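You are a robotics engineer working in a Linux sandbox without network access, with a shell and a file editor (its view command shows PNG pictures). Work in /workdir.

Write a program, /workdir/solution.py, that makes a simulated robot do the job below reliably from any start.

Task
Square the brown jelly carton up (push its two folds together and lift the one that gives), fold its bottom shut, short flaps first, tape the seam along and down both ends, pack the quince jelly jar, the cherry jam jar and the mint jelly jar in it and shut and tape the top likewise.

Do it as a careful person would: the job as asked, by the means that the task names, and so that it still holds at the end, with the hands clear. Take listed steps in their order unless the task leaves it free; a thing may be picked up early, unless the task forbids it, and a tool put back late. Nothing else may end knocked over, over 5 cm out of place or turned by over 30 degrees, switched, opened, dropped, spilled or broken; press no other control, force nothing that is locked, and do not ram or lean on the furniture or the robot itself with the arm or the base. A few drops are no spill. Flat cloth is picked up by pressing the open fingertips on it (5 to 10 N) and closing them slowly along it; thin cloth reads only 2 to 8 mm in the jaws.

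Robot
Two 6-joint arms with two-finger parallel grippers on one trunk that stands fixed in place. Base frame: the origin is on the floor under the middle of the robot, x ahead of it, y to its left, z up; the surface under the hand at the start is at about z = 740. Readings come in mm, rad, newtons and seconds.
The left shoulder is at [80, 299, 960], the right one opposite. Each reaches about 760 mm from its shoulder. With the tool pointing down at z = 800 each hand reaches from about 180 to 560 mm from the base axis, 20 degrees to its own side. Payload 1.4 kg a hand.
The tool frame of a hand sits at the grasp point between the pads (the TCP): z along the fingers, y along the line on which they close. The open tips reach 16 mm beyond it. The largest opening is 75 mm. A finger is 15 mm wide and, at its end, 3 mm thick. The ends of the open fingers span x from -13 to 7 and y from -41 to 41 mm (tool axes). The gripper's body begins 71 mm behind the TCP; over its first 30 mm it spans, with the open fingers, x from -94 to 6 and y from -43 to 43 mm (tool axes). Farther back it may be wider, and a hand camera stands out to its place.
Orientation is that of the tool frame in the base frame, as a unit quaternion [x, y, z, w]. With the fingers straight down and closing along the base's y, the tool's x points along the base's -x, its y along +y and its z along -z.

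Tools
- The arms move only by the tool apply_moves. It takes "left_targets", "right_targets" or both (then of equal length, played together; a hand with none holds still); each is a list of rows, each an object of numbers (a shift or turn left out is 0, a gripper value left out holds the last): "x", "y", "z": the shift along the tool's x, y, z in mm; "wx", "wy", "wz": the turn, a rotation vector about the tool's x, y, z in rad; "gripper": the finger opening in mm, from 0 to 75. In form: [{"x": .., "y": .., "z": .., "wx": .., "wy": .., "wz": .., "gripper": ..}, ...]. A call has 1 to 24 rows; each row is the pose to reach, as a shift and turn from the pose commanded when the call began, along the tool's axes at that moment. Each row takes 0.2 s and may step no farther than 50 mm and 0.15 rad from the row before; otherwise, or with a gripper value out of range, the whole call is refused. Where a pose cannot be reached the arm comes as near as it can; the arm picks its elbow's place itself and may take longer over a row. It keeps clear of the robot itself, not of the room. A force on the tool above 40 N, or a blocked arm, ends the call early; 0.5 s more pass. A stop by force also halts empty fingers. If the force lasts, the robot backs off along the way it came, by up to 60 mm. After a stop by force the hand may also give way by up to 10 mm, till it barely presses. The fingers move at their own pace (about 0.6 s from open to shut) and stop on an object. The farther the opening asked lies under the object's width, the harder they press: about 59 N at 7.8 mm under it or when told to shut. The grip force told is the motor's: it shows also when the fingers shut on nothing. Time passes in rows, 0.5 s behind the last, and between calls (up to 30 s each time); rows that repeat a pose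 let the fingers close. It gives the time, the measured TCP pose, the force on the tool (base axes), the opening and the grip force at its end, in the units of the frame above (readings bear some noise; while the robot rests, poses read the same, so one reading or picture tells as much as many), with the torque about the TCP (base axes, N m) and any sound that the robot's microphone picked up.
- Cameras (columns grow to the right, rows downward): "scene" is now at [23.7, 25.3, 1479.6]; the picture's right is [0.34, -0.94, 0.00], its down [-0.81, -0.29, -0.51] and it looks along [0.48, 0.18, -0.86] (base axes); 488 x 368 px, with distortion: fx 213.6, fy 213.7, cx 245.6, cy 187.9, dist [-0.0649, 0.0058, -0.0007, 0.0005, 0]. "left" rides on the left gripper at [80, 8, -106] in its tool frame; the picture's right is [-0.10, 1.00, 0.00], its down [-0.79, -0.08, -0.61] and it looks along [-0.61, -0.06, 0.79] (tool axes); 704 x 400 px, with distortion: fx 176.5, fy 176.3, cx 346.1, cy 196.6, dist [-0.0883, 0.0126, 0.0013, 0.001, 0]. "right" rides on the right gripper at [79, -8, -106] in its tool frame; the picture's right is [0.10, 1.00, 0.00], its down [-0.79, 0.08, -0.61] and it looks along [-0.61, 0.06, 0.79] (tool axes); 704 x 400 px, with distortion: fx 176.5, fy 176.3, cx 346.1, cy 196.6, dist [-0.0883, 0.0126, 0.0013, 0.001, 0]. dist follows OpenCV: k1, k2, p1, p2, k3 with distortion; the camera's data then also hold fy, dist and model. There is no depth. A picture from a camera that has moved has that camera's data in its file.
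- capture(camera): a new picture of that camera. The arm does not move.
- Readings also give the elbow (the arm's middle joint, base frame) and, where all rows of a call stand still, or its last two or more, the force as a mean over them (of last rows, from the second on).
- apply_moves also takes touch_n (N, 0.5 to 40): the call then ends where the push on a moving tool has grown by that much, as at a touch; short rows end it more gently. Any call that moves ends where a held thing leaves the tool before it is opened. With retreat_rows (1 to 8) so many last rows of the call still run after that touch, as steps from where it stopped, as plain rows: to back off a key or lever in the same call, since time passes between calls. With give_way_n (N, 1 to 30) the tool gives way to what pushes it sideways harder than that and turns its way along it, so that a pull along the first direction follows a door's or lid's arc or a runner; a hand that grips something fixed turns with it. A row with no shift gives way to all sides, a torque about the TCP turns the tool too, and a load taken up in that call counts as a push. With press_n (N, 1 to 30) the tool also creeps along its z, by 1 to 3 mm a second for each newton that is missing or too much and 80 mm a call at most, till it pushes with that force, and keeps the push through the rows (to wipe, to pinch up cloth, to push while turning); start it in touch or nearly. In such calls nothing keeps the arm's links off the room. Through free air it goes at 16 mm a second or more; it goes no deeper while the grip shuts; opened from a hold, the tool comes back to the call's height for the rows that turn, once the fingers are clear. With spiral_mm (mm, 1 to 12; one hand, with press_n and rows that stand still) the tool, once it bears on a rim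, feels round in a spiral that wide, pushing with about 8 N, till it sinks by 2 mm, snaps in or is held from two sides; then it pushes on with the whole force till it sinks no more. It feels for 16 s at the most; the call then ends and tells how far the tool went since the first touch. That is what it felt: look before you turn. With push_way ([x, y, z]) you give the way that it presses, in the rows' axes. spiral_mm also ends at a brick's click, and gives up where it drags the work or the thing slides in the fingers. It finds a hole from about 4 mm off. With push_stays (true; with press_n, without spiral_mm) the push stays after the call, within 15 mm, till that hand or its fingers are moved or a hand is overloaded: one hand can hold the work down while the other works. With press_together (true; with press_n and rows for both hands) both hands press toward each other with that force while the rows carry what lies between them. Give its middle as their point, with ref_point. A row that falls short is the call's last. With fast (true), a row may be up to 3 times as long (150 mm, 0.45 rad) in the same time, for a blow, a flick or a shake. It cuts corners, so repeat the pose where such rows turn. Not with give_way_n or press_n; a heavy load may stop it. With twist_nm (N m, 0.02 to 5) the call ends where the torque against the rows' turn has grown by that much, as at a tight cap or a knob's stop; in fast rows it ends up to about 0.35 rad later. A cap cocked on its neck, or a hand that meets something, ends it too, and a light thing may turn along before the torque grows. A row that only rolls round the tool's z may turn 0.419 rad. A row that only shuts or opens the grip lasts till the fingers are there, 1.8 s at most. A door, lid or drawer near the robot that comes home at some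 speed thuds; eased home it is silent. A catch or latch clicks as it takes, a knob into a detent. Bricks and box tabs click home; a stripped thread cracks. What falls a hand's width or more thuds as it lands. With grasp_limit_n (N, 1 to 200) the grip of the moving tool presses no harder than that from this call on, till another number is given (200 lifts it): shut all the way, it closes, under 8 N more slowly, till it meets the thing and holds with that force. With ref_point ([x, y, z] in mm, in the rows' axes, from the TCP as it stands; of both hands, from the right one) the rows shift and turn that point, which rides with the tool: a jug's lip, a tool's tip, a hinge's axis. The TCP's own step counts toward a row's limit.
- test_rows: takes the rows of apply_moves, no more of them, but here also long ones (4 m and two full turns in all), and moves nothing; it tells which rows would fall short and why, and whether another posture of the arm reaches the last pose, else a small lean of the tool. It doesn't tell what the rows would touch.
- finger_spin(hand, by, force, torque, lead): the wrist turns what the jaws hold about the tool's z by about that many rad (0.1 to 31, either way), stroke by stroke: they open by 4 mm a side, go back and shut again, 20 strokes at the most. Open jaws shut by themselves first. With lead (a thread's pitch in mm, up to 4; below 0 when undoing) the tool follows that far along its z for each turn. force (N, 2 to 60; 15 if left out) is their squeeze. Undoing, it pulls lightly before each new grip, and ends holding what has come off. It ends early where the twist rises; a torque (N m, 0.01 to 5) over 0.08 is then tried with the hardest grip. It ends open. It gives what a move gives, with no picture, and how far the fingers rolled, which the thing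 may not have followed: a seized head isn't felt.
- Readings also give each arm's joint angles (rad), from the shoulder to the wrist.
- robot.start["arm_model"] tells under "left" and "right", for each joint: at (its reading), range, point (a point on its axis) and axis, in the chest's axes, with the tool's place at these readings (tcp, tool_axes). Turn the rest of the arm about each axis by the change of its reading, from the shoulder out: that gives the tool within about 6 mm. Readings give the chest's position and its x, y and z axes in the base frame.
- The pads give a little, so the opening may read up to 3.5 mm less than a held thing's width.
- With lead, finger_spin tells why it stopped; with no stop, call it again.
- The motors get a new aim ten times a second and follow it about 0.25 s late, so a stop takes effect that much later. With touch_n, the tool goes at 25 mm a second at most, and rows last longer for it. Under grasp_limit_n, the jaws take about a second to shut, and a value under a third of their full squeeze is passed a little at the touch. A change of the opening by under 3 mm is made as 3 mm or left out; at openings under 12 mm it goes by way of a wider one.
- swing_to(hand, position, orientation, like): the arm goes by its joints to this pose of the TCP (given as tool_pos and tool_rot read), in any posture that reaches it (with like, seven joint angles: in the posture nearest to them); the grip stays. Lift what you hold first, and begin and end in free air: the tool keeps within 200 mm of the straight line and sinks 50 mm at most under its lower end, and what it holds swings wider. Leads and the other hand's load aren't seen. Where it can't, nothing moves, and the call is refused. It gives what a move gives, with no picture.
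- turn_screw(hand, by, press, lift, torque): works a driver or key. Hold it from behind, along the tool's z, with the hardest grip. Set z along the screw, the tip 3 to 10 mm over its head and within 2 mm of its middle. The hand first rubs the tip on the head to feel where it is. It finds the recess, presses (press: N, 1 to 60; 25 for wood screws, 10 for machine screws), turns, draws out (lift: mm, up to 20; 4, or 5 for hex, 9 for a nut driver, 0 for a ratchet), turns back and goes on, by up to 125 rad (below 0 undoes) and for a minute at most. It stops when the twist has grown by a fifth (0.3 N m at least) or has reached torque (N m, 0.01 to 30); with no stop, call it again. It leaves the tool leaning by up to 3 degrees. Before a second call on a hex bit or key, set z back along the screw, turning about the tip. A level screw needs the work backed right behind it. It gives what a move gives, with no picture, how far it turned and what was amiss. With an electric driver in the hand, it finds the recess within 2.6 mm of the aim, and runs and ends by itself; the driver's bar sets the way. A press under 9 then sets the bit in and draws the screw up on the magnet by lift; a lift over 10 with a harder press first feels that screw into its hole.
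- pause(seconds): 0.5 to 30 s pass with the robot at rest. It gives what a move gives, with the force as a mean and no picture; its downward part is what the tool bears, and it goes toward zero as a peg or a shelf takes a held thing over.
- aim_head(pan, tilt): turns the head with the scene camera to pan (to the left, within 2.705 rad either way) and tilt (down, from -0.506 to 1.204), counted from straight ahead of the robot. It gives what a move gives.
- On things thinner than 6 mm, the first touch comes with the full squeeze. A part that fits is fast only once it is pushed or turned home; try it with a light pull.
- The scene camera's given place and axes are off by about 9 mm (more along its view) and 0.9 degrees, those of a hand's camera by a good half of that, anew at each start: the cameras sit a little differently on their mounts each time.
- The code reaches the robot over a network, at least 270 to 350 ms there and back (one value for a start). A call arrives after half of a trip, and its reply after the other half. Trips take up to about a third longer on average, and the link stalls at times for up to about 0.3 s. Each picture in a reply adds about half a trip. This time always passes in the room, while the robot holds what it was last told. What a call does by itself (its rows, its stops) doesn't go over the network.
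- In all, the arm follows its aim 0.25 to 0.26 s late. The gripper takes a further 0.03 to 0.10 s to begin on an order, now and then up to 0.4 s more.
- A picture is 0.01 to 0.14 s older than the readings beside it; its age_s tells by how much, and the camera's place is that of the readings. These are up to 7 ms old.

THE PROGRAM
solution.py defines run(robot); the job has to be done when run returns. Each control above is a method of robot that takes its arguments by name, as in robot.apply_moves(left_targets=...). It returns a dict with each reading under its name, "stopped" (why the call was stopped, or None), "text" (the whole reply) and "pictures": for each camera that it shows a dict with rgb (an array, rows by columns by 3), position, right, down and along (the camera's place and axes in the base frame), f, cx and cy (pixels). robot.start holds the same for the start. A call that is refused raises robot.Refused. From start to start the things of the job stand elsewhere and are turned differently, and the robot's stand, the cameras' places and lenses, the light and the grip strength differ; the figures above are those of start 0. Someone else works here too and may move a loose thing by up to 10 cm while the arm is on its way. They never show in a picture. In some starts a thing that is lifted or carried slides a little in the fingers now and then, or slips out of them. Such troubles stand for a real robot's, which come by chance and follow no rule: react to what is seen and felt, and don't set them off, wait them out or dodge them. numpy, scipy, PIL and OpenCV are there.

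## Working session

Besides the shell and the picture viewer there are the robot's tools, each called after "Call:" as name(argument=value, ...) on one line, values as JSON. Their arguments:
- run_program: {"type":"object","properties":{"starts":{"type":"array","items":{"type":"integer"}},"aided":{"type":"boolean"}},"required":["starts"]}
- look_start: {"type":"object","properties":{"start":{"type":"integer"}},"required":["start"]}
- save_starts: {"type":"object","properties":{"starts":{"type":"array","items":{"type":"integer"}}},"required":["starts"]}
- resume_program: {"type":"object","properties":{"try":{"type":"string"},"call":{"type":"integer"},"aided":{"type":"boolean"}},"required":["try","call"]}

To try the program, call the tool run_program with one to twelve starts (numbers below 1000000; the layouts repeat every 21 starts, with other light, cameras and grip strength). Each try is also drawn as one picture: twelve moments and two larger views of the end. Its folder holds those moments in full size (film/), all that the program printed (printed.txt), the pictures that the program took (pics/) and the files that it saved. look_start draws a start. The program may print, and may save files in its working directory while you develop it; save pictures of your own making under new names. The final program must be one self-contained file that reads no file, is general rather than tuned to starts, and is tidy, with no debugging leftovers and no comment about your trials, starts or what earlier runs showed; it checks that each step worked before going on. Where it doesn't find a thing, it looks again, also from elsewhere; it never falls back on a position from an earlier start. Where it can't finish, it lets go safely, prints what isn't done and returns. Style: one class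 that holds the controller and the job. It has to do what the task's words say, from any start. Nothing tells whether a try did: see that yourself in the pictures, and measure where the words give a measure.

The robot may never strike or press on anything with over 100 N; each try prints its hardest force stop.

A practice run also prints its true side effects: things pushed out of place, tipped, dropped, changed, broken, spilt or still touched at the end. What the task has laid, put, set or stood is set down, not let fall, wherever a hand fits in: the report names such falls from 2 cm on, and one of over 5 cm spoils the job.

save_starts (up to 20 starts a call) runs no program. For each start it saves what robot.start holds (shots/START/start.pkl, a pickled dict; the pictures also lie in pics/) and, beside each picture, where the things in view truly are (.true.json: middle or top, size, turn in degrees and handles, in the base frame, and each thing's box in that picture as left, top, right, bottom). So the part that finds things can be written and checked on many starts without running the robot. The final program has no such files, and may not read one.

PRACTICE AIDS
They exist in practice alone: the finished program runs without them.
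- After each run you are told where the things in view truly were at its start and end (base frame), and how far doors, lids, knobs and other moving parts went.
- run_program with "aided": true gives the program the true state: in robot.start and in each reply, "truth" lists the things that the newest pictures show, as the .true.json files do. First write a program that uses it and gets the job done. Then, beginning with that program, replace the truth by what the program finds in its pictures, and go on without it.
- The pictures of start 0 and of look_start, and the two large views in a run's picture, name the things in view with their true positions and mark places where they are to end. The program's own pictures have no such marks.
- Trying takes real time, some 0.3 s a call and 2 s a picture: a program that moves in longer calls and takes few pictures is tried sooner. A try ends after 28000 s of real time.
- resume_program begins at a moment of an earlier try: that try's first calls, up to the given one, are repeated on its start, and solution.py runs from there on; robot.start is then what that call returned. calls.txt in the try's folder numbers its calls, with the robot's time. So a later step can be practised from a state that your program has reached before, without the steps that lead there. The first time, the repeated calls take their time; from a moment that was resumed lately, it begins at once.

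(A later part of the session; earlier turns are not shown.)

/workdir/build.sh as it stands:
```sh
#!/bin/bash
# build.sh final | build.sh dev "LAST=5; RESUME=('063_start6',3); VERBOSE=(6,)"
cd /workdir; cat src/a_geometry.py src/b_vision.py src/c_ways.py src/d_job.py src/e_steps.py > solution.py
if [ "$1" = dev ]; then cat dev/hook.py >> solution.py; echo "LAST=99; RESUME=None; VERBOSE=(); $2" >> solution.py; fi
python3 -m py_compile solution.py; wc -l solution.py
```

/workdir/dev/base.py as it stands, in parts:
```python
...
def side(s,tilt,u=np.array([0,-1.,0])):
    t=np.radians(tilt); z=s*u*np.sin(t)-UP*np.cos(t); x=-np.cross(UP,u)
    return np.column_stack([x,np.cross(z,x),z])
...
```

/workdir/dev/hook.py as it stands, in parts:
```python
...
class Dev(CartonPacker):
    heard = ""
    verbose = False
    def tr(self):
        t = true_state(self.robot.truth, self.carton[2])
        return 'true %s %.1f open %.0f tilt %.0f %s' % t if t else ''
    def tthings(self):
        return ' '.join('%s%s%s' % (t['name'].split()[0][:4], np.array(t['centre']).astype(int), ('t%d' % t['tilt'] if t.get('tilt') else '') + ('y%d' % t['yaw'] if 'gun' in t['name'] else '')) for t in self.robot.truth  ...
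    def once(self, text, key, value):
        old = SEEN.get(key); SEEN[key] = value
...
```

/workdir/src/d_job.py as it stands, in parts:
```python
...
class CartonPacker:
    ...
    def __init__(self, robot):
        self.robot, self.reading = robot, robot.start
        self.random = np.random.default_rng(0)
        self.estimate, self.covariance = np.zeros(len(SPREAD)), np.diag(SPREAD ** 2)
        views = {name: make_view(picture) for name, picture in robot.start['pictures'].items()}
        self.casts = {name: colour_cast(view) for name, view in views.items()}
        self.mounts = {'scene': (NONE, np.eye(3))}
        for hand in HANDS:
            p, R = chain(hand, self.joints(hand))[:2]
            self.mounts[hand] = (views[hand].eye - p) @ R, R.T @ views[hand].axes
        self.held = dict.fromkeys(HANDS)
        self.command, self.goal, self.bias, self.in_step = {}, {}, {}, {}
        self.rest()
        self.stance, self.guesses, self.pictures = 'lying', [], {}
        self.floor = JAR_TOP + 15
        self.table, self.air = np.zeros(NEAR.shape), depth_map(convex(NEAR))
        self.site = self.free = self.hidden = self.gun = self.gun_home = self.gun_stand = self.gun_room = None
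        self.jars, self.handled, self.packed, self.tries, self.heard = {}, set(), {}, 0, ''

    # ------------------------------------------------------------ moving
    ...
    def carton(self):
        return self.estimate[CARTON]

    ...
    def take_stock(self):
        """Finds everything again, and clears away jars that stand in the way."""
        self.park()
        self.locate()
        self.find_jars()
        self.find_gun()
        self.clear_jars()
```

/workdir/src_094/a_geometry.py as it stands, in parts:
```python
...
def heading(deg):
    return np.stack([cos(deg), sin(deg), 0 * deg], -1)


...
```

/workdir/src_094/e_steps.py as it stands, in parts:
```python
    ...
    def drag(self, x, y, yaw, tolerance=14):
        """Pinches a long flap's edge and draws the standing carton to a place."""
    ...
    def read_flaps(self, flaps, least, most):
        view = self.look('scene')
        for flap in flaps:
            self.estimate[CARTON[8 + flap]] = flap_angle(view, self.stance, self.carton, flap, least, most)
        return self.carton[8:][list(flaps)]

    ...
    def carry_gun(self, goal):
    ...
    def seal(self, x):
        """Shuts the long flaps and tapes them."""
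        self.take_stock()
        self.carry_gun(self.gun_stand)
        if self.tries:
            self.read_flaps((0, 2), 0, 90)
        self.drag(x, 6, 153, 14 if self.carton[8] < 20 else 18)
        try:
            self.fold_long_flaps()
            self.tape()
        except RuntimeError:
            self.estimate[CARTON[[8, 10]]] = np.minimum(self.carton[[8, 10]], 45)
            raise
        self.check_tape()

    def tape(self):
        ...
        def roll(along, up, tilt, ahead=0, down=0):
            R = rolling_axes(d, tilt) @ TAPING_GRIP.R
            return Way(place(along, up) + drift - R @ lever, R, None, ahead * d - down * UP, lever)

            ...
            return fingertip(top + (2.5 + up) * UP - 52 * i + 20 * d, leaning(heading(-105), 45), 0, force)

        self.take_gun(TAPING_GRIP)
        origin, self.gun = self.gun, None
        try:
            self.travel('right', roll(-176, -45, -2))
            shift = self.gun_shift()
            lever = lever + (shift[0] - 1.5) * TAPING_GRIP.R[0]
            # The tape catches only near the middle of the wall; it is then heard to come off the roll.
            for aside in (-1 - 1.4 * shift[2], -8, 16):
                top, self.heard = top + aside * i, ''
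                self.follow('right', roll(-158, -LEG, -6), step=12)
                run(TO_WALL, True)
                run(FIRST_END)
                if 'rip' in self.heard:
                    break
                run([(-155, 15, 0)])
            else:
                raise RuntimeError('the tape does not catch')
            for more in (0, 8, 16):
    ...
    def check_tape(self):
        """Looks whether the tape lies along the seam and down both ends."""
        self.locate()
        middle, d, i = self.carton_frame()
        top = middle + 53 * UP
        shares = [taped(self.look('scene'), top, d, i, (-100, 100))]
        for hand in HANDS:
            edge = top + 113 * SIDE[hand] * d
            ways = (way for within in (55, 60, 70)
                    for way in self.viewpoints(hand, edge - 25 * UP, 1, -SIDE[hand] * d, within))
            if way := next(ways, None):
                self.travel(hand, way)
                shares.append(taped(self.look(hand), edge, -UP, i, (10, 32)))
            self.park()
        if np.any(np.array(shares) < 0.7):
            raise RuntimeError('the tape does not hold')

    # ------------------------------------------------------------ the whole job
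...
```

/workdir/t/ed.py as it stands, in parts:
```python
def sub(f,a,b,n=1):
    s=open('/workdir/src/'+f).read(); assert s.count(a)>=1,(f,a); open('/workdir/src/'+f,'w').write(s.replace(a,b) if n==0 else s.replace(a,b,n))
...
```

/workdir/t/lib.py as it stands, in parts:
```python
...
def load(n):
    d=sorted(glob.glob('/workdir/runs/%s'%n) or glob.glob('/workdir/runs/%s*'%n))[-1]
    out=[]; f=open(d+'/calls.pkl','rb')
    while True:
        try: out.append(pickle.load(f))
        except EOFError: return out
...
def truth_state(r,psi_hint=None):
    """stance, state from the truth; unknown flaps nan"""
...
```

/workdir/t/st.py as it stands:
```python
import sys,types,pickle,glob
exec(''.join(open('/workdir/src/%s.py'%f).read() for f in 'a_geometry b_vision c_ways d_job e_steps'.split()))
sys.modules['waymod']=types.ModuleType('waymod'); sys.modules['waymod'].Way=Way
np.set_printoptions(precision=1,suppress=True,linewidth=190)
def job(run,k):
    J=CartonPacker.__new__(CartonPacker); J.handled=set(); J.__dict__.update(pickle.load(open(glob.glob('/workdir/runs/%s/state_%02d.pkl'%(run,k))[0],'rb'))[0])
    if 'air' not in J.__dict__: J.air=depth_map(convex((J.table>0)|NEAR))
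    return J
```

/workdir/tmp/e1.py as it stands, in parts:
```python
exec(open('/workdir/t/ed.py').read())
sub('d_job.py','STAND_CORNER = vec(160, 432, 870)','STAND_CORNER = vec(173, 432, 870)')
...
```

```bash
cd /workdir; cat > tmp/s2.py <<'E'
exec(open('/workdir/t/lib.py').read())
exec(open('/workdir/t/st.py').read())
import re
A=[]
for d in sorted(glob.glob('/workdir/runs/08[489]*')):
    run=d.split('/')[-1]
    try: D=load(run)
    except Exception as e: continue
    hs=re.findall(r'hub_shift (\[.*\])',open(d+'/log.txt').read()); c=0
    n=[len(kw.get('right_targets',[])) if name=='apply_moves' else 0 for name,kw,r in D]
    for k in range(len(D)-4):
        if n[k:k+3]==[20,20,20] and n[k+3]>0 and n[k-1]==0 and D[k-1][0]=='apply_moves' and 15<D[k][2]['right_grip_width']<26 and 'rip' in (D[k][2].get('heard') or ''):
            s=[]
            for m in (k-7,k-5,k-3,k,k+1,k+2,k+3,k+6,k+8):
                r=D[m][2]; g=[t for t in r.get('truth',[]) if 'gun' in t['name']]
                st=truth_state(r,153)[1]
                if st is None:
                    st=next(x for x in (truth_state(D[j][2],153)[1] for j in range(m,0,-1)) if x is not None)
                if not g or len(st)<5: s.append(np.nan); continue
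                g=g[0]; i=heading(st[2]+90); c0=np.array(g['centre']); h=np.array(g['handles'][0])
                o0,o1=(c0[:2]-st[:2])@i[:2],(h[:2]-st[:2])@i[:2]
                s.append(o0+(o0-o1)*1.45)
            A.append(s); print(run[4:],np.round(s),hs[min(c,len(hs)-1)] if hs else ''); c+=1
print(np.nanmean(A,0),np.nanstd(A,0))
E
python3 tmp/s2.py
```

```text
start117 [ 2.  2.  3.  1.  1.  1. -1.  2. -1.] [ 0.7  0.5 -3. ]
start117 [ 1. -1.  3.  3.  4.  6.  6.  8.  4.] [-0.2  1.1 -1.3]
start118 [-1. -4. -5. -6.  1. -7. -2. -5. -4.] [ 0.9  1.9 -0.1]
start118 [-2. -4. -4. -4.  0. -6. -4.  1. -2.] [1.2 1.9 2.7]
start125 [2. 1. 4. 2. 1. 2. 3. 5. 1.] [-1.5  0.6  0.6]
start128 [ 4.  2.  3.  3.  2.  2. -1. -3. -3.] [2.4 0.8 0.7]
start128 [1. 1. 4. 4. 5. 7. 2. 5. 0.] [-0.4  0.5  1.8]
start129 [ 5.  2.  4.  3.  2.  3. -2.  0.  1.] [ 1.2 -0.4 -1.9]
start129 [ 2. -2.  1.  4.  7.  5.  2.  4. -1.] [ 3.1 -1.1 -1.9]
start130 [ 1. -1.  2.  2.  1. -1. -4.  3. -1.] [ 0.2 -0.1  5.4]
start130 [ 1. -2.  1. -1.  1.  2. -0.  5.  1.] [3.2 0.4 3.5]
start131 [ 0. -1.  0.  0. -2. -2. -3.  1. -4.] [1.4 1.4 3.4]
start131 [-3. -1.  2.  1.  3.  1.  0.  6. -1.] [1.6 1.2 2. ]
start132 [ 4.  3.  3.  4.  2.  1. -1. -1.  1.] [-0.2  0.2  1.9]
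start132 [-3. -5.  1.  1. -0.  0. -1.  2. -2.] [0.  0.2 1.9]
start134 [4. 1. 3. 4. 4. 4. 1. 3. 1.] [ 1.2  0.6 -2.2]
start134 [ 3.  3.  4.  5.  6.  5.  1.  7. -1.] [ 0.6  0.  -3.5]
start135 [ 6.  5.  8.  5.  4.  4.  2.  2. -1.] [ 2.3  0.2 -3.9]
start135 [3. 0. 3. 5. 4. 7. 5. 5. 0.] [2.6 0.6 0.4]
start136 [ 4. -0.  1.  0.  3.  2.  3.  1.  2.] [ 4.5 -0.  -1.4]
start136 [ 4. -1.  3.  4.  3.  2.  1.  6.  1.] [ 2.2 -0.2 -3.1]
start138 [ 4.  5.  3.  3.  1.  3.  3.  1. -0.] [ 2.4 -0.3  2.4]
start138 [3. 3. 0. 2. 5. 6. 7. 8. 3.] [ 3.1 -0.5  1.2]
start139 [ 2.  3.  0.  3.  2. -0. -1.  1.  1.] [ 2.5  0.3 -0.9]
start139 [3. 0. 1. 0. 4. 2. 3. 5. 4.] [1.  0.  0.9]
start140 [ 0.  1.  3.  4.  4.  5. -1.  2.  1.] [0.7 0.8 3.4]
start140 [1. 0. 3. 6. 3. 5. 4. 8. 3.] [-0.3  0.5  2.3]
start141 [ 0. -1. -0.  0. -2.  0. -3.  0. -1.] [ 3.1 -0.1  2.2]
start141 [ 1. -2.  1. -0.  0.  1. -1.  5. -0.] [ 2.5 -0.1 -0.4]
start142 [ 2.  3.  4.  3.  2.  2. -1. -1. -3.] [ 2.9 -0.3  1.8]
start142 [-4. -4. -3. -2.  2.  1. -2.  1. -3.] [ 3.6 -0.1 -0.3]
start143 [ 2.  1. -0.  0.  2.  2. -1.  1. -2.] [ 1.7  0.5 -1.2]
start143 [ 1. -0.  1.  2.  3.  3.  2.  5. -1.] [ 2.7  0.2 -1.2]
start144 [-3. -0. -5. -5. -2. -2. -4. -5. -5.] [ 7.2  0.5 -0.8]
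start144 [ 2. -1.  5.  4.  5.  5.  5.  7. -1.] [-1.3  0.   1.9]
start145 [4. 1. 2. 1. 1. 3. 1. 1. 1.] [ 3.2  0.4 -0.6]
start145 [-0.  1.  3. -0.  3.  5.  2.  2.  0.] [2.1 0.3 0.9]
start146 [-3. -2. -4. -7. -1. -9. -3. -8. -8.] [ 2.3  0.2 -3. ]
start146 [-2. -4. -4. -7. -4. -3.  0.  1. -2.] [ 1.1 -0.1  5.9]
start147 [ 0. -0. -1. -1.  0.  0. -4. -4. -3.] [10.8 -0.   0.6]
start147 [-1. -4. -4. -6. -2. -1. -2.  2. -2.] [ 4.8  1.  -0.7]
start149 [-1.  0.  2.  3.  6.  2. -1.  0. -3.] [  4.2  -0.4 -10.3]
start150 [ -2.  -3.  -1.  -2.   1.  -5.  -8.  -9. -10.] [ 2.9  0.5 -2.5]
start150 [-2. -1.  1. -1.  1.  2. -2.  1. -1.] [ 7.5  0.4 -0.6]
start151 [ 0. -2.  0. -2. -4. -4. -4. -2. -6.] [ 0.7 -0.2  4.4]
start151 [-2. -2.  0.  1.  1.  1. -0.  3. -1.] [ 2.  -0.2  2.5]
start152 [ 8.  4.  5.  3.  2.  1. -2. -4. -1.] [0.4 1.9 0.9]
start152 [ 3.  3.  7.  4.  7.  7.  4.  7. -0.] [2.5 1.5 2.2]
start153 [ 4.  1.  2.  1.  1.  2. -3. -2.  2.] [3.5 0.3 0.6]
start153 [-0. -0.  2.  2.  2.  4.  1.  7.  1.] [2.5 1.  1.8]
start154 [-0. -0.  0. -1.  1.  1.  2.  0. -1.] [2.2 0.1 0.8]
start154 [-2. -3.  2.  3.  5.  4.  7.  8.  3.] [ 0.9  0.2 -0.4]
start155 [ 3.  2.  3.  3.  5.  1. -2.  2. -1.] [ 1.9  1.  -1.8]
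start155 [4. 3. 4. 5. 8. 5. 1. 9. 3.] [ 2.6  1.2 -4.9]
start157 [ 2.  1.  3.  5.  4.  1. -2.  2. -0.] [ 7.   0.5 -3.2]
start157 [-1. -3.  2.  5. 12.  1.  1.  6. -3.] [ 3.4  0.2 -6.9]
start158 [ 2.  4.  5.  4.  3.  2. -3. -0. -1.] [1.5 0.  2. ]
start158 [ 2.  0.  3.  4.  2.  4.  4.  4. -0.] [0.4 0.  1. ]
start159 [3. 2. 3. 3. 2. 3. 3. 2. 3.] [ 3.3 -0.2 -0.6]
start159 [0. 1. 3. 4. 6. 4. 3. 9. 6.] [ 1.6 -0.7  0.3]
start170 [ 2.  3.  2.  4.  2.  3. -2.  1. -2.] [1.9 1.6 1.1]
start170 [-2. -2.  2.  3.  3.  5.  2.  5. -2.] [2.9 1.7 2.1]
[ 1.1  0.1  1.6  1.5  2.4  1.8  0.2  2.3 -0.7] [2.4 2.4 2.6 3.  2.7 3.2 2.9 3.9 2.7]
```

```bash
cd /workdir; sed -n '/^def hub_shift/,/^def taped/p' src/b_vision.py; python3 - <<'E'
import cv2,numpy as np,glob
d='/workdir/runs/094_start191/pics/'
cv2.imwrite('/workdir/tmp/m.png',np.vstack([np.hstack([cv2.imread(d+f) for f in ('343_right.png','548_right.png')]),np.hstack([cv2.imread('/workdir/runs/095_start191/pics/363_right.png'),cv2.imread(sorted(glob.glob('/workdir/runs/097_start191/pics/*right.png'))[0])])]))
E
```

```text
def hub_shift(view, at, axes):
    """How far the held gun's hub is from where it should be, along the gun's axes."""
    spokes = heading(np.arange(0, 360, 10)) @ axes.T
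    hub = at + axes @ HUB
    spokes = spokes[in_picture(view, project(view, hub + 40 * spokes), 8)]

    def score(shift, gap):
        inner, outer = (sample(view.warm, project(view, hub + axes @ shift + (36 + g) * spokes)) for g in (-gap, gap))
        return np.mean(np.tanh(outer / 0.3) - np.tanh(inner / 0.3))

    shift = NONE
    for gap in (9, 4, 1.5):
        shift, fit = climb(lambda shift: score(shift, gap), shift, np.full(3, gap / 3))
    return shift if fit > 0.8 else np.full(3, np.inf)


def taped(view, middle, along, across, span):
```

View /workdir/tmp/m.png

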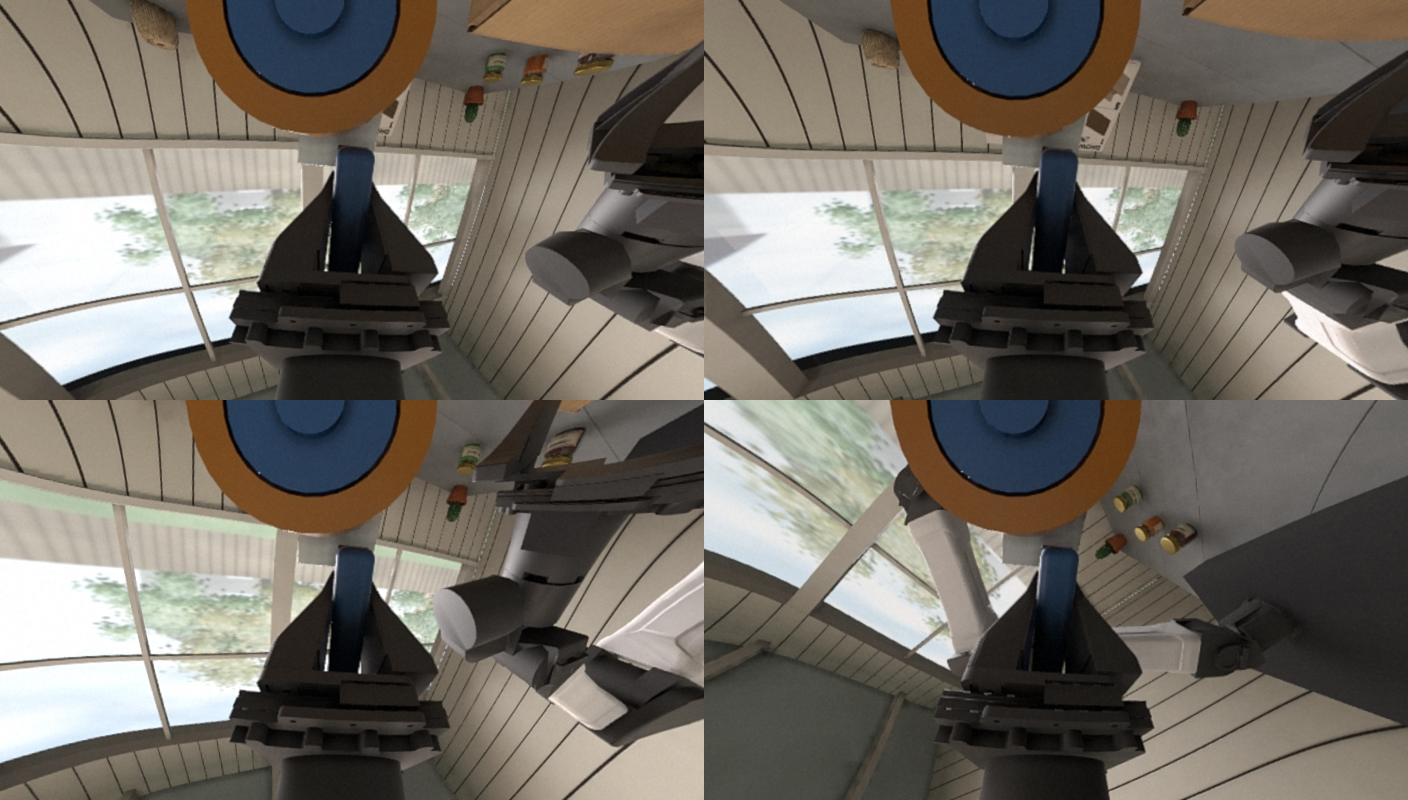

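```bash
cd /workdir; grep -h "taped" runs/08[23489]*/log.txt | awk '{a[NR%3]=a[NR%3]" "sprintf("%.2f",$2)} END{print a[1]}' | tr ' ' '\n' | sort | uniq -c;  for d in runs/08[23489]*; do grep "taped" $d/log.txt | awk -v d=$d '$2<0.99{print d,NR,$2}'; done; grep -l "does not hold" runs/*/log.txt; sed -n 1,24p src/b_vision.py; sed -n '120,160p' dev/hook.py
```

```text
      1 
      4 0.00
      3 0.92
     97 1.00
runs/083_start102 2 0.9166666666666666
runs/083_start104 1 0.8333333333333334
runs/083_start104 2 0.0
runs/083_start97 1 0.6666666666666666
runs/083_start97 2 0.0
runs/084_start133 1 0.75
runs/084_start133 2 0.0
runs/088_start142 2 0.9166666666666666
runs/089_start150 2 0.9166666666666666
runs/079_start41/log.txt
runs/083_start104/log.txt
runs/083_start97/log.txt
runs/084_start133/log.txt


# ---------------------------------------------------------------- pictures

def make_view(picture, usual_cast=0):
    """A picture's camera, and its colours as log ratios that are zero on the grey table."""
    rgb = cv2.GaussianBlur(picture['rgb'].astype(np.float32), (0, 0), 0.6) + 2
    red, green, blue = np.log(rgb).transpose(2, 0, 1)
    warm, lime, light = red - blue, green - (red + blue) / 2, rgb.mean(2)
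    grey = (light > 60) & (rgb.max(2) < 245) & (np.abs(warm - usual_cast) < 0.3)
    cast = np.percentile(warm[grey], 25) if grey.any() else usual_cast
    table = grey & (warm <= cast + 0.05)
    tint, shade = (np.median(lime[table]), np.median(light[table])) if table.any() else (0, 128)
    axes = np.column_stack([picture['right'], picture['down'], picture['along']])
    view = SimpleNamespace(
        eye=np.array(picture['position'], float), axes=Rotation.from_matrix(axes).as_matrix(),
        focal=vec(picture['f'], picture.get('fy', picture['f'])), centre=vec(picture['cx'], picture['cy']),
        dist=np.array(picture['dist'], float), light=np.log(light), table_light=float(np.log(shade)), cast=cast,
        warm=(warm - cast).astype(np.float32), lime=(lime - tint).astype(np.float32),
        brown=(rgb[..., 0] * np.exp(-cast) - rgb[..., 2]).astype(np.float32))
    view.jar_colours = jar_colours(view)
    return view


        for words, *step in self.steps():
            trouble = self.attempt(*step)
            if trouble: print('Not done', words, trouble); break
    def steps(self):
        return super().steps()[self.first:self.last]
    def attempt(self, step, *a):
        self.index += 1
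        pickle.dump(({k: v for k, v in self.__dict__.items() if k != 'robot'}, self.robot.n), open('state_%02d.pkl' % self.index, 'wb'))
        LOG('== %d %s call %d t=%.0f cpu=%.0f' % (self.index, CartonPacker.steps(self)[self.index][0], self.robot.n, self.reading['clock'], time.process_time()))
        self.verbose = self.index in VERBOSE
        return super().attempt(self.logged(step), *a)
    def logged(self, step):
        def f(*a):
            try: step(*a)
            except Exception as e:
                LOG('TROUBLE #%d' % self.robot.n, str(e)[:200], ['%s:%d' % (f.name, f.lineno) for f in traceback.extract_tb(sys.exc_info()[2])][1:]); raise
        return f


def run(robot):
    global LOGF
    LOGF = open('log.txt', 'w')
    job = Dev(Rec(robot)) if not RESUME else Dev.__new__(Dev)
    first = 0
    if RESUME:
        job.robot = Rec(robot); first = RESUME[-1]
        state, job.robot.n = pickle.load(open(glob.glob('/workdir/runs/%s*start%d/state_%02d.pkl' % (RESUME[0], START, RESUME[1]))[0], 'rb'))
        job.handled = set(); job.casts = dict.fromkeys(('scene', *HANDS), 0.05); job.__dict__.update(state)
        for k in ('table', 'free', 'hidden'):
            a = getattr(job, k)
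            if a is not None and a.shape == (161, 161): setattr(job, k, np.pad(a[30:150], ((0, 0), (20, 20)), 'edge'))
        if isinstance(job.packed, list): job.packed = {n: vec(*SLOTS[n][:2]) for n in job.packed}
    try:
        job.worst = (9,)
        if PRE: exec(PRE)
        job.work(first, LAST)
    except Exception:
        LOG(traceback.format_exc()); raise
    job.index += 1
    pickle.dump(({k: v for k, v in job.__dict__.items() if k != 'robot'}, job.robot.n), open('state_%02d.pkl' % job.index, 'wb'))
    LOG('== END call %d t=%.0f' % (job.robot.n, job.reading['clock']))
```

```bash
cd /workdir; for r in 079_start41 083_start104 083_start97 084_start133; do echo "### $r"; grep -A14 "does not hold" runs/$r/log.txt | grep -v "measure\|route\|LIMIT" | cut -c1-170 | head -14; done; sed -n '/def read_flaps/,/def fold_short/p;/def long_flap/,/def fold_long_flaps/p;/def drag(/,/def turn_upright/p' src/e_steps.py
```

```text
### 079_start41
TROUBLE #395 the tape does not hold ['seal:1946', 'check_tape:2018']
  #398 gun [ 570. -463.  769.] 45 1 | blue[ 559 -475  769]y43
  flaps [46. 54.] true [446.9 196.  866.2] 124.0 open 90 tilt 0 fb=53 rb=92 bb=52 lb=92
TROUBLE #400 the carton has moved ['seal:1939', 'drag:1709', 'approach:1580', 'confirm:1223']
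  flaps [48. 52.] true [434.2 186.4 866.2] 126.7 open 88 tilt 0 fb=53 ft=1 rb=92 bb=52 lb=92
  flaps [82. 92.] true [428.8  33.2 866.3] 142.9 open 87 tilt 0 fb=90 ft=1 rb=92 bb=90 lb=92
  #435 pick right [ 554.3 -517.   764. ] z [0.24, 0.24, -0.94] | quin[335 536 776] cher[454 511 776] mint[ 224 -545  776] blue[ 559 -475  769]y43
    width 21.8
  hub_shift [ 0.1 -3.4 -4.8]
   !! #456 apply_moves None ['right hand out of reach, approached as far as the arm can: row 8 (row 8: the arm would meet the other arm; short by 6.0 mm and 0.017 rad)']
TROUBLE #456 a pose was out of reach ['seal:1942', 'tape:1979', 'run:1961', 'follow:965', 'move:962', 'play:2165', 'play:946']
### 083_start104
TROUBLE #346 the tape does not hold ['seal:1960', 'check_tape:2044']
    #348 l [ 280.  430. 1000.] lag [ 2. -2.  0.] r [ 280. -430. 1000.] lag [ 2.  1. -1.] true [372.3  30.2 866.3] 149.1 open 87 tilt 0 fb=90 bb=90 lb=92
  #349 gun [ 435. -518.  769.] 29 1 | blue[ 420 -530  769]y30
  flaps [80. 88.] true [372.3  30.2 866.3] 149.1 open 87 tilt 0 fb=90 bb=90 lb=92
    #350 r [430. -31. 921.] lag [ 3. -1.  4.] true [339.2  51.2 866.3] 145.8 open 87 tilt 0 fb=90 rb=93 bb=90 lb=92
TROUBLE #351 the carton has moved ['seal:1953', 'drag:1717', 'approach:1588', 'confirm:1228']
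    #353 l [ 280.  430. 1000.] lag [ 2. -2.  0.] r [430. -31. 921.] lag [ 2. -1.  4.] true [338.7  51.3 866.3] 145.9 open 87 tilt 0 fb=90 rb=93 bb=90 lb=92
    #354 r [ 416.  -79. 1003.] lag [ 0.  0. -3.] true [337.7  51.9 866.3] 145.8 open 87 tilt 0 fb=90 rb=93 bb=90 lb=92
    #355 r [ 280. -430. 1000.] lag [ 2.  1. -1.] true [337.7  52.3 866.2] 145.9 open 87 tilt 0 fb=90 rb=93 bb=90 lb=92
  flaps [78. 82.] true [337.7  52.3 866.2] 145.9 open 87 tilt 0 fb=90 rb=93 bb=90 lb=92
    #357 r [391. -11. 929.] lag [ 3. -1.  3.] true [306.   75.4 866.3] 143.0 open 87 tilt 0 fb=90 rb=93 bb=90 lb=92
TROUBLE #358 the carton has moved ['seal:1953', 'drag:1717', 'approach:1588', 'confirm:1228']
    #360 l [ 280.  430. 1000.] lag [ 2. -1. -0.] r [391. -11. 929.] lag [ 2. -1.  2.] true [305.9  75.9 866.3] 142.7 open 87 tilt 0 fb=90 rb=93 bb=90 lb=92
### 083_start97
TROUBLE #361 the tape does not hold ['seal:1960', 'check_tape:2044']
    #363 l [ 280.  430. 1000.] lag [ 0. -2.  1.] r [ 280. -430. 1000.] lag [ 5.  1. -1.] true [374.2  28.9 866.2] 150.8 open 87 tilt 0 fb=90 bb=90 bt=1 lb=91
  #364 jars quin[343.9 537. ] cher[262.6 613.9] mint[ 341.  -515.6] | quin[345 533 776] cher[267 611 776] mint[ 323 -527  776] blue[ 561 -454  769]y43
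  #364 gun [ 573. -435.  769.] 46 1 | blue[ 561 -454  769]y43
  flaps [80. 86.] true [374.2  28.9 866.2] 150.8 open 87 tilt 0 fb=90 bb=90 bt=1 lb=91
    #365 r [434. -29. 922.] lag [ 2. -2.  5.] true [339.4  49.4 866.3] 147.9 open 87 tilt 0 fb=90 rb=92 bb=90 bt=1 lb=91
TROUBLE #366 the carton has moved ['seal:1953', 'drag:1717', 'approach:1588', 'confirm:1228']
    #368 l [ 280.  430. 1000.] lag [-0. -2.  1.] r [434. -29. 922.] lag [ 2. -2.  5.] true [339.4  49.4 866.3] 147.9 open 87 tilt 0 fb=90 rb=92 bb=90 bt=1 lb=91
    #369 r [ 422.  -78. 1004.] lag [ 2.  0. -2.] true [338.4  50.3 866.3] 147.8 open 87 tilt 0 fb=90 rb=92 bb=90 bt=1 lb=91
    #370 r [ 280. -430. 1000.] lag [-2.  4.  0.] true [338.4  50.7 866.2] 147.9 open 87 tilt 0 fb=90 rb=92 bb=90 bt=1 lb=91
  flaps [78. 86.] true [338.4  50.7 866.2] 147.9 open 87 tilt 0 fb=90 rb=92 bb=90 bt=1 lb=91
    #372 r [394. -10. 922.] lag [ 5. -0.  2.] true [306.7  72.4 866.3] 145.6 open 87 tilt 0 fb=90 rb=92 bb=90 bt=1 lb=91
TROUBLE #373 the carton has moved ['seal:1953', 'drag:1717', 'approach:1588', 'confirm:1228']
### 084_start133
TROUBLE #391 the tape does not hold ['seal:1975', 'check_tape:2065']
    #393 l [ 280.  430. 1000.] lag [ 2. -3. -1.] r [ 280. -430. 1000.] lag [ 3. -1. -4.] true [356.   45.4 866.2] 146.4 open 87 tilt 0 fb=90 bb=90 bt=1 lb=93
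    #399 r [ 385. -446.  930.] lag [-1. -2. -2.] true [356.   45.2 866.2] 146.2 open 87 tilt 0 fb=90 bb=90 bt=1 lb=93
    #404 r [ 376. -514.  940.] lag [-1.  2.  1.] true [356.   45.4 866.2] 146.4 open 87 tilt 0 fb=90 bb=90 bt=1 lb=93
    #407 r [ 280. -430. 1000.] lag [-0. -3. -1.] true [356.   45.4 866.2] 146.4 open 87 tilt 0 fb=90 bb=90 bt=1 lb=93
  #407 gun [ 497. -523.  769.] 47 1 | blue[ 499 -520  769]y46
  flaps [78. 86.] true [356.   45.4 866.2] 146.4 open 87 tilt 0 fb=90 bb=90 bt=1 lb=93
    #409 r [405. -30. 924.] lag [ 3. -1.  3.] true [323.9  68.6 866.3] 143.0 open 87 tilt 0 fb=90 rb=93 bb=90 bt=1 lb=93
TROUBLE #410 the carton has moved ['seal:1968', 'drag:1731', 'approach:1602', 'confirm:1239']
    #412 l [ 280.  430. 1000.] lag [ 2. -3. -1.] r [405. -30. 924.] lag [ 3. -1.  3.] true [323.8  68.6 866.3] 142.9 open 87 tilt 0 fb=90 rb=93 bb=90 bt=1 lb=93
    #413 r [ 388.  -77. 1007.] lag [-2. -0. -3.] true [321.8  69.1 866.3] 142.7 open 87 tilt 0 fb=90 rb=93 bb=90 bt=1 lb=93
    #414 r [ 280. -430. 1000.] lag [ 1.  1. -3.] true [321.8  69.3 866.2] 142.7 open 87 tilt 0 fb=90 rb=93 bb=90 bt=1 lb=93
  flaps [90. 80.] true [321.8  69.3 866.2] 142.7 open 87 tilt 0 fb=90 rb=93 bb=90 bt=1 lb=93
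    #416 r [367.  -8. 932.] lag [ 5. -2. -1.] true [297.5 101.1 866.3] 143.9 open 87 tilt 0 fb=90 rb=93 bb=90 bt=1 lb=93
    def drag(self, x, y, yaw, tolerance=14):
        """Pinches a long flap's edge and draws the standing carton to a place."""
        def pinch(state, side, place, slope, way_round):
            inward, angle = -side * heading(state[2] + 90), state[9 - side]
            hinge = carton_middle(self.stance, state) + LONG_HINGE * UP - HALF_WIDTH * inward
            opening = np.interp(angle, [30, 50], [45, 24])      # one jaw has to pass between half shut flaps
            return Way(hinged(hinge + place * heading(state[2]), inward, angle, FLAP - 23, -3.5)[0],
                       turn(cross(UP, inward), angle) @ leaning(way_round * heading(state[2]), slope), opening)

        for extra in (0, 0.4, 0.8, 1.2):
            self.park()
            self.locate()
            change = np.r_[self.site[:2] + (x, y) - self.carton[:2], yaw - self.carton[2], np.zeros(9)]
            if max(norm(change[:2]), 2.8 * abs(change[2])) < tolerance + self.tries:
                return
            stroke, plans = change + np.clip(extra * change, -FLAP_GIVE, FLAP_GIVE), []
            sides = [side for side in (1, -1) if self.carton[9 - side] < 65]
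            for hand, *grip in product(HANDS, sides, (-60, 0, 60), (-15, 0, 15, 30), (1, -1)):
                ways = [pinch(state, *grip) for state in self.carton + np.linspace(0, 1, 7)[:, None] * stroke]
                plans.append((hand, abs(grip[1]) / 20, [backed(ways[0], 0, 62), *ways, backed(ways[-1], 0, 62)]))
            hand, ways = self.best(plans)
            self.approach({hand: ways[0]})
            self.follow(hand, ways[1])
            self.follow(hand, *[ways[1]._replace(grip=0)] * 2, grasp_limit_n=30)
            self.expect(self.stance, self.carton + change)
            self.follow(hand, *[backed(way, 3)._replace(grip=0) for way in ways[1:-1]], ways[-2]._replace(grip=0),
                        step=18, swing=0.08)
            self.follow(hand, ways[-2], ways[-2], ways[-1], grasp_limit_n=200)
        raise RuntimeError('the carton does not follow to its place')

    def turn_upright(self):
    def read_flaps(self, flaps, least, most):
        view = self.look('scene')
        for flap in flaps:
            self.estimate[CARTON[8 + flap]] = flap_angle(view, self.stance, self.carton, flap, least, most)
        return self.carton[8:][list(flaps)]

    def fold_short_flaps(self):
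    def long_flap(self, hand):
        """A hand's work on the long flap on its side: its push is corrected by how far the fingertip lags."""
        middle, d, i = self.carton_frame()
        inward = SIDE[hand] * i
        hinge = middle + LONG_HINGE * UP - HALF_WIDTH * inward + (50 if self.packed else 35) * d
        return SimpleNamespace(hand=hand, hinge=hinge, inward=inward, toward=heading(-65 * SIDE[hand]), push=0, pull=0,
                               start=max(self.carton[9 + SIDE[hand]] - 8, 0))

    def on_flap(self, flap, angle, out=0, force=None):
        flap.tip, flap.along, flap.outward = hinged(flap.hinge, flap.inward, angle, 55, out)
        if force is None:
            force = NONE if out else flap.pull * flap.along - (7.7 * min(angle / 21, 1) + flap.push) * flap.outward
        return fingertip(flap.tip, leaning(flap.toward, np.interp(angle, [0, 90], [70, 52])), 0, force)

    def fold_long(self, flaps, beside=lambda angle: {}):
        """Folds long flaps level; beside gives the way of a hand that meanwhile holds something down."""
        self.move({flap.hand: self.on_flap(flap, flap.start, 8) for flap in flaps})
        for angle in (0, 8, 16, 26, 38, 50, 62, 74, 85):
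            ways = {flap.hand: self.on_flap(flap, max(angle, flap.start), 4 * (angle < flap.start)) for flap in flaps}
            self.move(ways | beside(angle))
            for flap in flaps:
                lag = flap.tip - self.felt(flap.hand)
                flap.push = np.clip(flap.push - 0.18 * lag @ flap.outward, -3, 5)
                flap.pull = np.clip(flap.pull + 0.18 * lag @ flap.along, -1.2, 1.2)
        self.move({flap.hand: self.on_flap(flap, 90, force=-9 * UP) for flap in flaps})

    def fold_in_turn(self, left, right):
        """Folds the long flaps one by one, as the near short flap has to be held down on the jars."""
        middle, d, i = self.carton_frame()

        def near(angle, force=0, out=0, sideways=0):
            tip, _, outward = hinged(middle + SHORT_HINGE * UP + HALF_LENGTH * d - 30 * i, -d, angle, 34, out)
            return fingertip(tip, leaning(-d, np.interp(angle, [55, 90], [35, 15])), 0, sideways * i - force * outward)

        def brace(angle):
            return 4 * min(1, angle / 16) * cos(angle)

        def holding(angle):
            slope, force = (np.interp(angle, [50, 74], ends) for ends in ((33, 52), (20, 9)))
            return fingertip(tip, leaning(right.toward, slope), 0, -force * UP - brace(angle) * (angle < 55) * i)

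        self.approach({'left': near(55, 0, 70), 'right': self.on_flap(right, 0, 50)})
        self.follow('left', near(55, 0, 10), near(62, 2), near(75, 6), near(90, 10), near(98, 20), step=12)
        self.fold_long([right], lambda angle: {'left': near(98, 20, 0, brace(angle))})
        tip, outside = self.felt('right'), self.on_flap(left, 0, 50)
        self.follow('left', near(98), near(90, 0, 115), backed(outside, 70), outside)
        self.follow('right', fingertip(tip, leaning(right.toward, 44), 0, -11 * UP), holding(0))
        self.fold_long([left], lambda angle: {'right': holding(angle)})

    def fold_long_flaps(self):
```

```bash
cd /workdir; cat > tmp/e2.py <<'E'
exec(open('/workdir/t/ed.py').read())
sub('e_steps.py','''        """Shuts the long flaps and tapes them."""
        self.take_stock()
        self.carry_gun(self.gun_stand)
        if self.tries:
            self.read_flaps((0, 2), 0, 90)
        self.drag(x, 6, 153, 14 if self.carton[8] < 20 else 18)
''','''        """Shuts the long flaps and tapes them. A strip with gaps gets another over it, laid a little to the side."""
        self.take_stock()
        self.carry_gun(self.gun_stand)
        if not self.tries or self.read_flaps((0, 2), 0, 90).min() < 65:
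            self.drag(x, 6, 153, 14 if self.carton[8] < 20 else 18)
''')
sub('e_steps.py','''            # The tape catches only near the middle of the wall; it is then heard to come off the roll.
            for aside in (-1 - 1.4 * shift[2], -8, 16):
                top, self.heard = top + aside * i, ''
''','''            centre = top - (1 + 1.4 * shift[2]) * i
            # The tape catches only near the middle of the wall; it is then heard to come off the roll.
            for aside in np.roll((0, -8, 8), -self.poor_strips):
                top, self.heard = centre + aside * i, ''
''')
sub('e_steps.py','''        if np.any(np.array(shares) < 0.7):
            raise RuntimeError('the tape does not hold')
''','''        if shares[0] < 0.9 or np.any(np.array(shares) < 0.7):
            self.poor_strips += 1
            raise RuntimeError('the tape has gaps')
        self.poor_strips = 0
''')
sub('d_job.py','''        self.jars, self.handled, self.packed, self.tries, self.heard = {}, set(), {}, 0, \'\'
''','''        self.jars, self.handled, self.packed = {}, set(), {}
        self.tries, self.poor_strips, self.heard = 0, 0, \'\'
''')
E
python3 tmp/e2.py; sed -i 's/^    heard = ""$/    heard = ""; poor_strips = 0/' dev/hook.py; grep "^== 1[01]" runs/089_start170/log.txt
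./build.sh dev "LAST=11; RESUME=('089',10); PRE='''global hub_shift
_h=hub_shift
globals()['hub_shift']=lambda *a,_h=_h: _h(*a)-vec(0,0,8)'''"
```

```text
== 10 shut and tape the bottom call 273 t=537 cpu=19
== 11 turn the carton upright call 352 t=716 cpu=23
2363 solution.py
```

Call:
resume_program(try="089_start170", call=273, aided=true)

```text
start 170: the program ran to its end; ended at 731 s after 86 calls; force stops 0; side effects: none; picture: runs/098_start170/film.png
truly, at the start (base frame, mm): quince jelly jar middle [328.0, 112.0, 776.0], turned 173.0 degrees; brown jelly carton inside top [431.0, 179.0, 818.0], turned -62.0 degrees; cherry jam jar middle [430.0, 440.0, 776.0], turned 23.0 degrees; mint jelly jar middle [641.0, -50.0, 776.0], turned -101.0 degrees; brown jelly carton left bottom flap middle [379.0, 192.0, 748.0], turned to 0.0 degrees (shut 90.0, open 0.0); brown jelly carton front bottom flap middle [392.0, 159.0, 742.0], turned to 0.0 degrees (shut 90.0, open 0.0); brown jelly carton left wall middle [455.0, 231.0, 748.0], turned to 2.0 degrees (shut 90.0, open 0.0); brown jelly carton back bottom flap middle [462.0, 26.0, 751.0], turned to 0.0 degrees (shut 90.0, open 0.0); brown jelly carton left top flap middle [530.0, 270.0, 748.0], turned to 0.0 degrees (shut 90.0, open 0.0); brown jelly carton front top flap middle [550.0, 241.0, 742.0], turned to 0.0 degrees (shut 90.0, open 0.0); brown jelly carton back wall middle [540.0, 67.0, 751.0], turned to 178.0 degrees (shut 90.0, open 0.0); brown jelly carton back top flap middle [619.0, 108.0, 751.0], turned to 0.0 degrees (shut 90.0, open 0.0)
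truly, at the end (base frame, mm): brown jelly carton middle [399.0, -37.0, 866.0], turned -27.0 degrees; quince jelly jar middle [326.0, 561.0, 776.0], turned -107.0 degrees; brown jelly carton inside top [434.0, 31.0, 911.0], turned -27.0 degrees; cherry jam jar middle [244.0, 641.0, 776.0], turned 63.0 degrees; mint jelly jar middle [447.0, 539.0, 776.0], turned -37.0 degrees; brown jelly carton left wall middle [338.0, 81.0, 866.0], turned to 87.4 degrees (shut 90.0, open 0.0); brown jelly carton left bottom flap middle [371.0, 62.0, 911.0], turned to 93.0 degrees (shut 90.0, open 0.0); brown jelly carton back wall middle [475.0, 97.0, 866.0], turned to 92.6 degrees (shut 90.0, open 0.0); brown jelly carton back bottom flap middle [457.0, 63.0, 917.0], turned to 90.4 degrees (shut 90.0, open 0.0); brown jelly carton left top flap middle [338.0, 81.0, 782.0], turned to 0.0 degrees (shut 90.0, open 0.0); brown jelly carton back top flap middle [475.0, 97.0, 778.0], turned to 0.1 degrees (shut 90.0, open 0.0)
truly, parts that move: brown jelly carton left bottom flap turns from 90 (shut) to 0 (open) degrees: 0 at the start, 0 to 156.1 on the way, 93 at the end; brown jelly carton front bottom flap turns from 90 (shut) to 0 (open) degrees: 0 at the start, 0 to 90.4 on the way, 90.3 at the end; brown jelly carton left wall turns from 90 (shut) to 0 (open) degrees: 2 at the start, 2 to 135 on the way, 87.4 at the end; brown jelly carton back bottom flap turns from 90 (shut) to 0 (open) degrees: 0 at the start, 0 to 90.4 on the way, 90.4 at the end; brown jelly carton left top flap turns from 90 (shut) to 0 (open) degrees: 0 at the start, 0 to 0 on the way, 0 at the end; brown jelly carton front top flap turns from 90 (shut) to 0 (open) degrees: 0 at the start, 0 to 0.5 on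 the way, 0.5 at the end; brown jelly carton back wall turns from 90 (shut) to 0 (open) degrees: 178 at the start, 45 to 178 on the way, 92.6 at the end; brown jelly carton back top flap turns from 90 (shut) to 0 (open) degrees: 0 at the start, 0 to 0.6 on the way, 0.1 at the end
```

```bash
cd /workdir; cut -c1-190 runs/098*/log.txt; python3 t/p4.py '098*'; python3 - <<'E'
import cv2
m=cv2.imread('/workdir/tmp/m.png')[:,:440]; cv2.imwrite('/workdir/tmp/m.png',cv2.resize(m,None,fx=3,fy=3,interpolation=cv2.INTER_CUBIC))
E
```

```text
== 10 shut and tape the bottom call 273 t=537 cpu=1
  #273 measure scene 0.93 stilted [390.3  18.6  91.3  91.4] | true [399.9  19.5 866.2] 91.7 open 88 tilt 0 rb=94 lb=93
  #273 jars quin[322.4 562. ] cher[241.1 643. ] mint[442.6 538.1] | quin[326 561 776] cher[244 641 776] mint[447 539 776]
  #273 gun [ 631. -256.  769.] 59 1 | mint[447 539 776]
  #281 measure scene 0.86 stilted [432.7  28.3 151.7  91.8] | true [437.3  29.  866.2] 152.3 open 87 tilt 0 fb=1 lb=93
  flaps [94. 90.] true [436.9  30.5 866.3] 152.7 open 87 tilt 0 fb=90 rb=94 bb=90 lb=93
  #303 pick right [ 620.2 -310.5  764. ] z [0.17, 0.29, -0.94] | quin[326 561 776] cher[244 641 776] mint[447 539 776] blue[ 639 -259  769]y59
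    width 21.9
  hub_shift [ 4.3  1.6 -0.4]
   !! #338 apply_moves None ['heard: rip, rip, snap']
  route right 3 0.8s [ 621.8 -314.3  803.1]
  #345 release right [ 610.2 -312.1  764. ] width 21.9
  taped 1.0
  taped 1.0
  taped 1.0
== END call 359 t=731
```

```bash
cd /workdir; sed -i "s#/workdir/runs/08\[489\]\*#/workdir/runs/'+sys.argv[1]+'#" tmp/s2.py; python3 tmp/s2.py '098*'; awk '{printf "%s:%s ", $1,$2}' runs/098*/calls.txt | tail -c 900; python3 - <<'E'
import pickle
f=open('/workdir/runs/098_start170/calls.pkl','rb');k=273
while True:
    try: n,kw,r=pickle.load(f)
    except EOFError: break
    if 306<k<345: print(k,n,len(kw.get('right_targets',[])),r.get('heard'),end=' | ')
    k+=1
E
```

```text
start170 [7. 6. 8. 7. 6. 7. 4. 6. 2.] [ 4.3  1.6 -0.4]
[6.6 6.  7.7 7.2 6.3 7.3 3.8 6.2 2.1] [0. 0. 0. 0. 0. 0. 0. 0. 0.]
270:529.5 271:533.1 272:536.8 273:537.1 274:541.4 275:541.7 276:543.2 277:546.7 278:551.6 279:553.4 280:557.1 281:557.4 282:561.1 283:564.8 284:565.1 285:566.4 286:567.4 287:568.6 288:569.9 289:570.9 290:572.0 291:573.0 292:574.0 293:575.3 294:576.3 295:577.6 296:581.2 297:583.5 298:585.1 299:585.4 300:590.5 301:592.4 302:593.7 303:594.0 304:596.0 305:597.0 306:598.9 307:600.5 308:602.2 309:607.3 310:610.4 311:611.7 312:612.0 313:613.3 314:614.3 315:615.8 316:617.2 317:622.1 318:623.5 319:625.5 320:627.6 321:628.6 322:630.0 323:631.3 324:636.1 325:637.6 326:642.4 327:644.2 328:649.1 329:650.5 330:655.4 331:660.3 332:665.1 333:667.3 334:669.2 335:671.4 336:672.9 337:674.1 338:679.0 339:680.8 340:683.3 341:685.2 342:689.1 343:694.7 344:699.6 345:701.0 346:702.2 347:703.7 348:705.3 349:706.8 350:710.8 351:711.1 352:714.6 353:715.9 354:716.2 355:719.3 356:724.6 357:725.9 358:726.2 359:731.3 307 apply_moves 2 None | 308 apply_moves 4 None | 309 apply_moves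 20 None | 310 apply_moves 10 None | 311 pause 0 None | 312 capture 0 None | 313 apply_moves 1 None | 314 apply_moves 1 None | 315 apply_moves 3 None | 316 apply_moves 3 None | 317 apply_moves 20 None | 318 apply_moves 3 None | 319 apply_moves 6 None | 320 apply_moves 6 None | 321 apply_moves 1 None | 322 apply_moves 3 None | 323 apply_moves 2 None | 324 apply_moves 20 rip, rip | 325 apply_moves 3 None | 326 apply_moves 20 rip, rip | 327 apply_moves 5 rip | 328 apply_moves 0 None | 329 apply_moves 0 None | 330 apply_moves 20 rip, rip, rip | 331 apply_moves 20 rip, rip, rip | 332 apply_moves 20 rip, rip | 333 apply_moves 7 rip | 334 apply_moves 5 None | 335 apply_moves 7 None | 336 apply_moves 3 None | 337 apply_moves 0 None | 338 apply_moves 20 rip, rip, snap | 339 apply_moves 5 None | 340 apply_moves 8 None | 341 apply_moves 0 None | 342 apply_moves 0 None | 343 apply_moves 20 None | 344 apply_moves 20 None | 
```

```bash
cd /workdir; ./build.sh dev "LAST=11; RESUME=('098',11,10); PRE='''job.poor_strips=1
def seal2(self,x):
    self.tries=max(self.tries,1); CartonPacker.seal(self,x)
Dev.seal=seal2
globals()['TRIES']=2'''"; ls runs/098*/state*
```

```text
2365 solution.py
runs/098_start170/state_10.pkl
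runs/098_start170/state_11.pkl
```

Call:
resume_program(try="098_start170", call=359, aided=true)

```text
start 170: the program ran to its end; ended at 887 s after 71 calls; force stops 0; side effects: none; picture: runs/099_start170/film.png
truly, at the start (base frame, mm): quince jelly jar middle [328.0, 112.0, 776.0], turned 173.0 degrees; brown jelly carton inside top [431.0, 179.0, 818.0], turned -62.0 degrees; cherry jam jar middle [430.0, 440.0, 776.0], turned 23.0 degrees; mint jelly jar middle [641.0, -50.0, 776.0], turned -101.0 degrees; brown jelly carton left bottom flap middle [379.0, 192.0, 748.0], turned to 0.0 degrees (shut 90.0, open 0.0); brown jelly carton front bottom flap middle [392.0, 159.0, 742.0], turned to 0.0 degrees (shut 90.0, open 0.0); brown jelly carton left wall middle [455.0, 231.0, 748.0], turned to 2.0 degrees (shut 90.0, open 0.0); brown jelly carton back bottom flap middle [462.0, 26.0, 751.0], turned to 0.0 degrees (shut 90.0, open 0.0); brown jelly carton left top flap middle [530.0, 270.0, 748.0], turned to 0.0 degrees (shut 90.0, open 0.0); brown jelly carton front top flap middle [550.0, 241.0, 742.0], turned to 0.0 degrees (shut 90.0, open 0.0); brown jelly carton back wall middle [540.0, 67.0, 751.0], turned to 178.0 degrees (shut 90.0, open 0.0); brown jelly carton back top flap middle [619.0, 108.0, 751.0], turned to 0.0 degrees (shut 90.0, open 0.0)
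truly, at the end (base frame, mm): brown jelly carton middle [399.0, -37.0, 866.0], turned -27.0 degrees; quince jelly jar middle [326.0, 561.0, 776.0], turned -107.0 degrees; brown jelly carton inside top [434.0, 31.0, 911.0], turned -27.0 degrees; cherry jam jar middle [244.0, 641.0, 776.0], turned 63.0 degrees; mint jelly jar middle [447.0, 539.0, 776.0], turned -37.0 degrees; brown jelly carton left wall middle [338.0, 81.0, 866.0], turned to 87.5 degrees (shut 90.0, open 0.0); brown jelly carton left bottom flap middle [371.0, 62.0, 911.0], turned to 92.9 degrees (shut 90.0, open 0.0); brown jelly carton back wall middle [475.0, 97.0, 866.0], turned to 92.5 degrees (shut 90.0, open 0.0); brown jelly carton back bottom flap middle [458.0, 63.0, 917.0], turned to 90.4 degrees (shut 90.0, open 0.0); brown jelly carton left top flap middle [338.0, 81.0, 782.0], turned to 0.0 degrees (shut 90.0, open 0.0); brown jelly carton back top flap middle [475.0, 97.0, 778.0], turned to -0.0 degrees (shut 90.0, open 0.0)
truly, parts that move: brown jelly carton left bottom flap turns from 90 (shut) to 0 (open) degrees: 0 at the start, 0 to 93.2 on the way, 92.9 at the end; brown jelly carton front bottom flap turns from 90 (shut) to 0 (open) degrees: 0 at the start, 0 to 90.4 on the way, 90.3 at the end; brown jelly carton left wall turns from 90 (shut) to 0 (open) degrees: 2 at the start, 2 to 88.5 on the way, 87.5 at the end; brown jelly carton back bottom flap turns from 90 (shut) to 0 (open) degrees: 0 at the start, 0 to 90.4 on the way, 90.4 at the end; brown jelly carton left top flap turns from 90 (shut) to 0 (open) degrees: 0 at the start, 0 to 0 on the way, 0 at the end; brown jelly carton front top flap turns from 90 (shut) to 0 (open) degrees: 0 at the start, 0 to 0.5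 on the way, 0.5 at the end; brown jelly carton back wall turns from 90 (shut) to 0 (open) degrees: 178 at the start, 91.5 to 178 on the way, 92.5 at the end; brown jelly carton back top flap turns from 90 (shut) to 0 (open) degrees: 0 at the start, 0 to 0.6 on the way, -0 at the end
```

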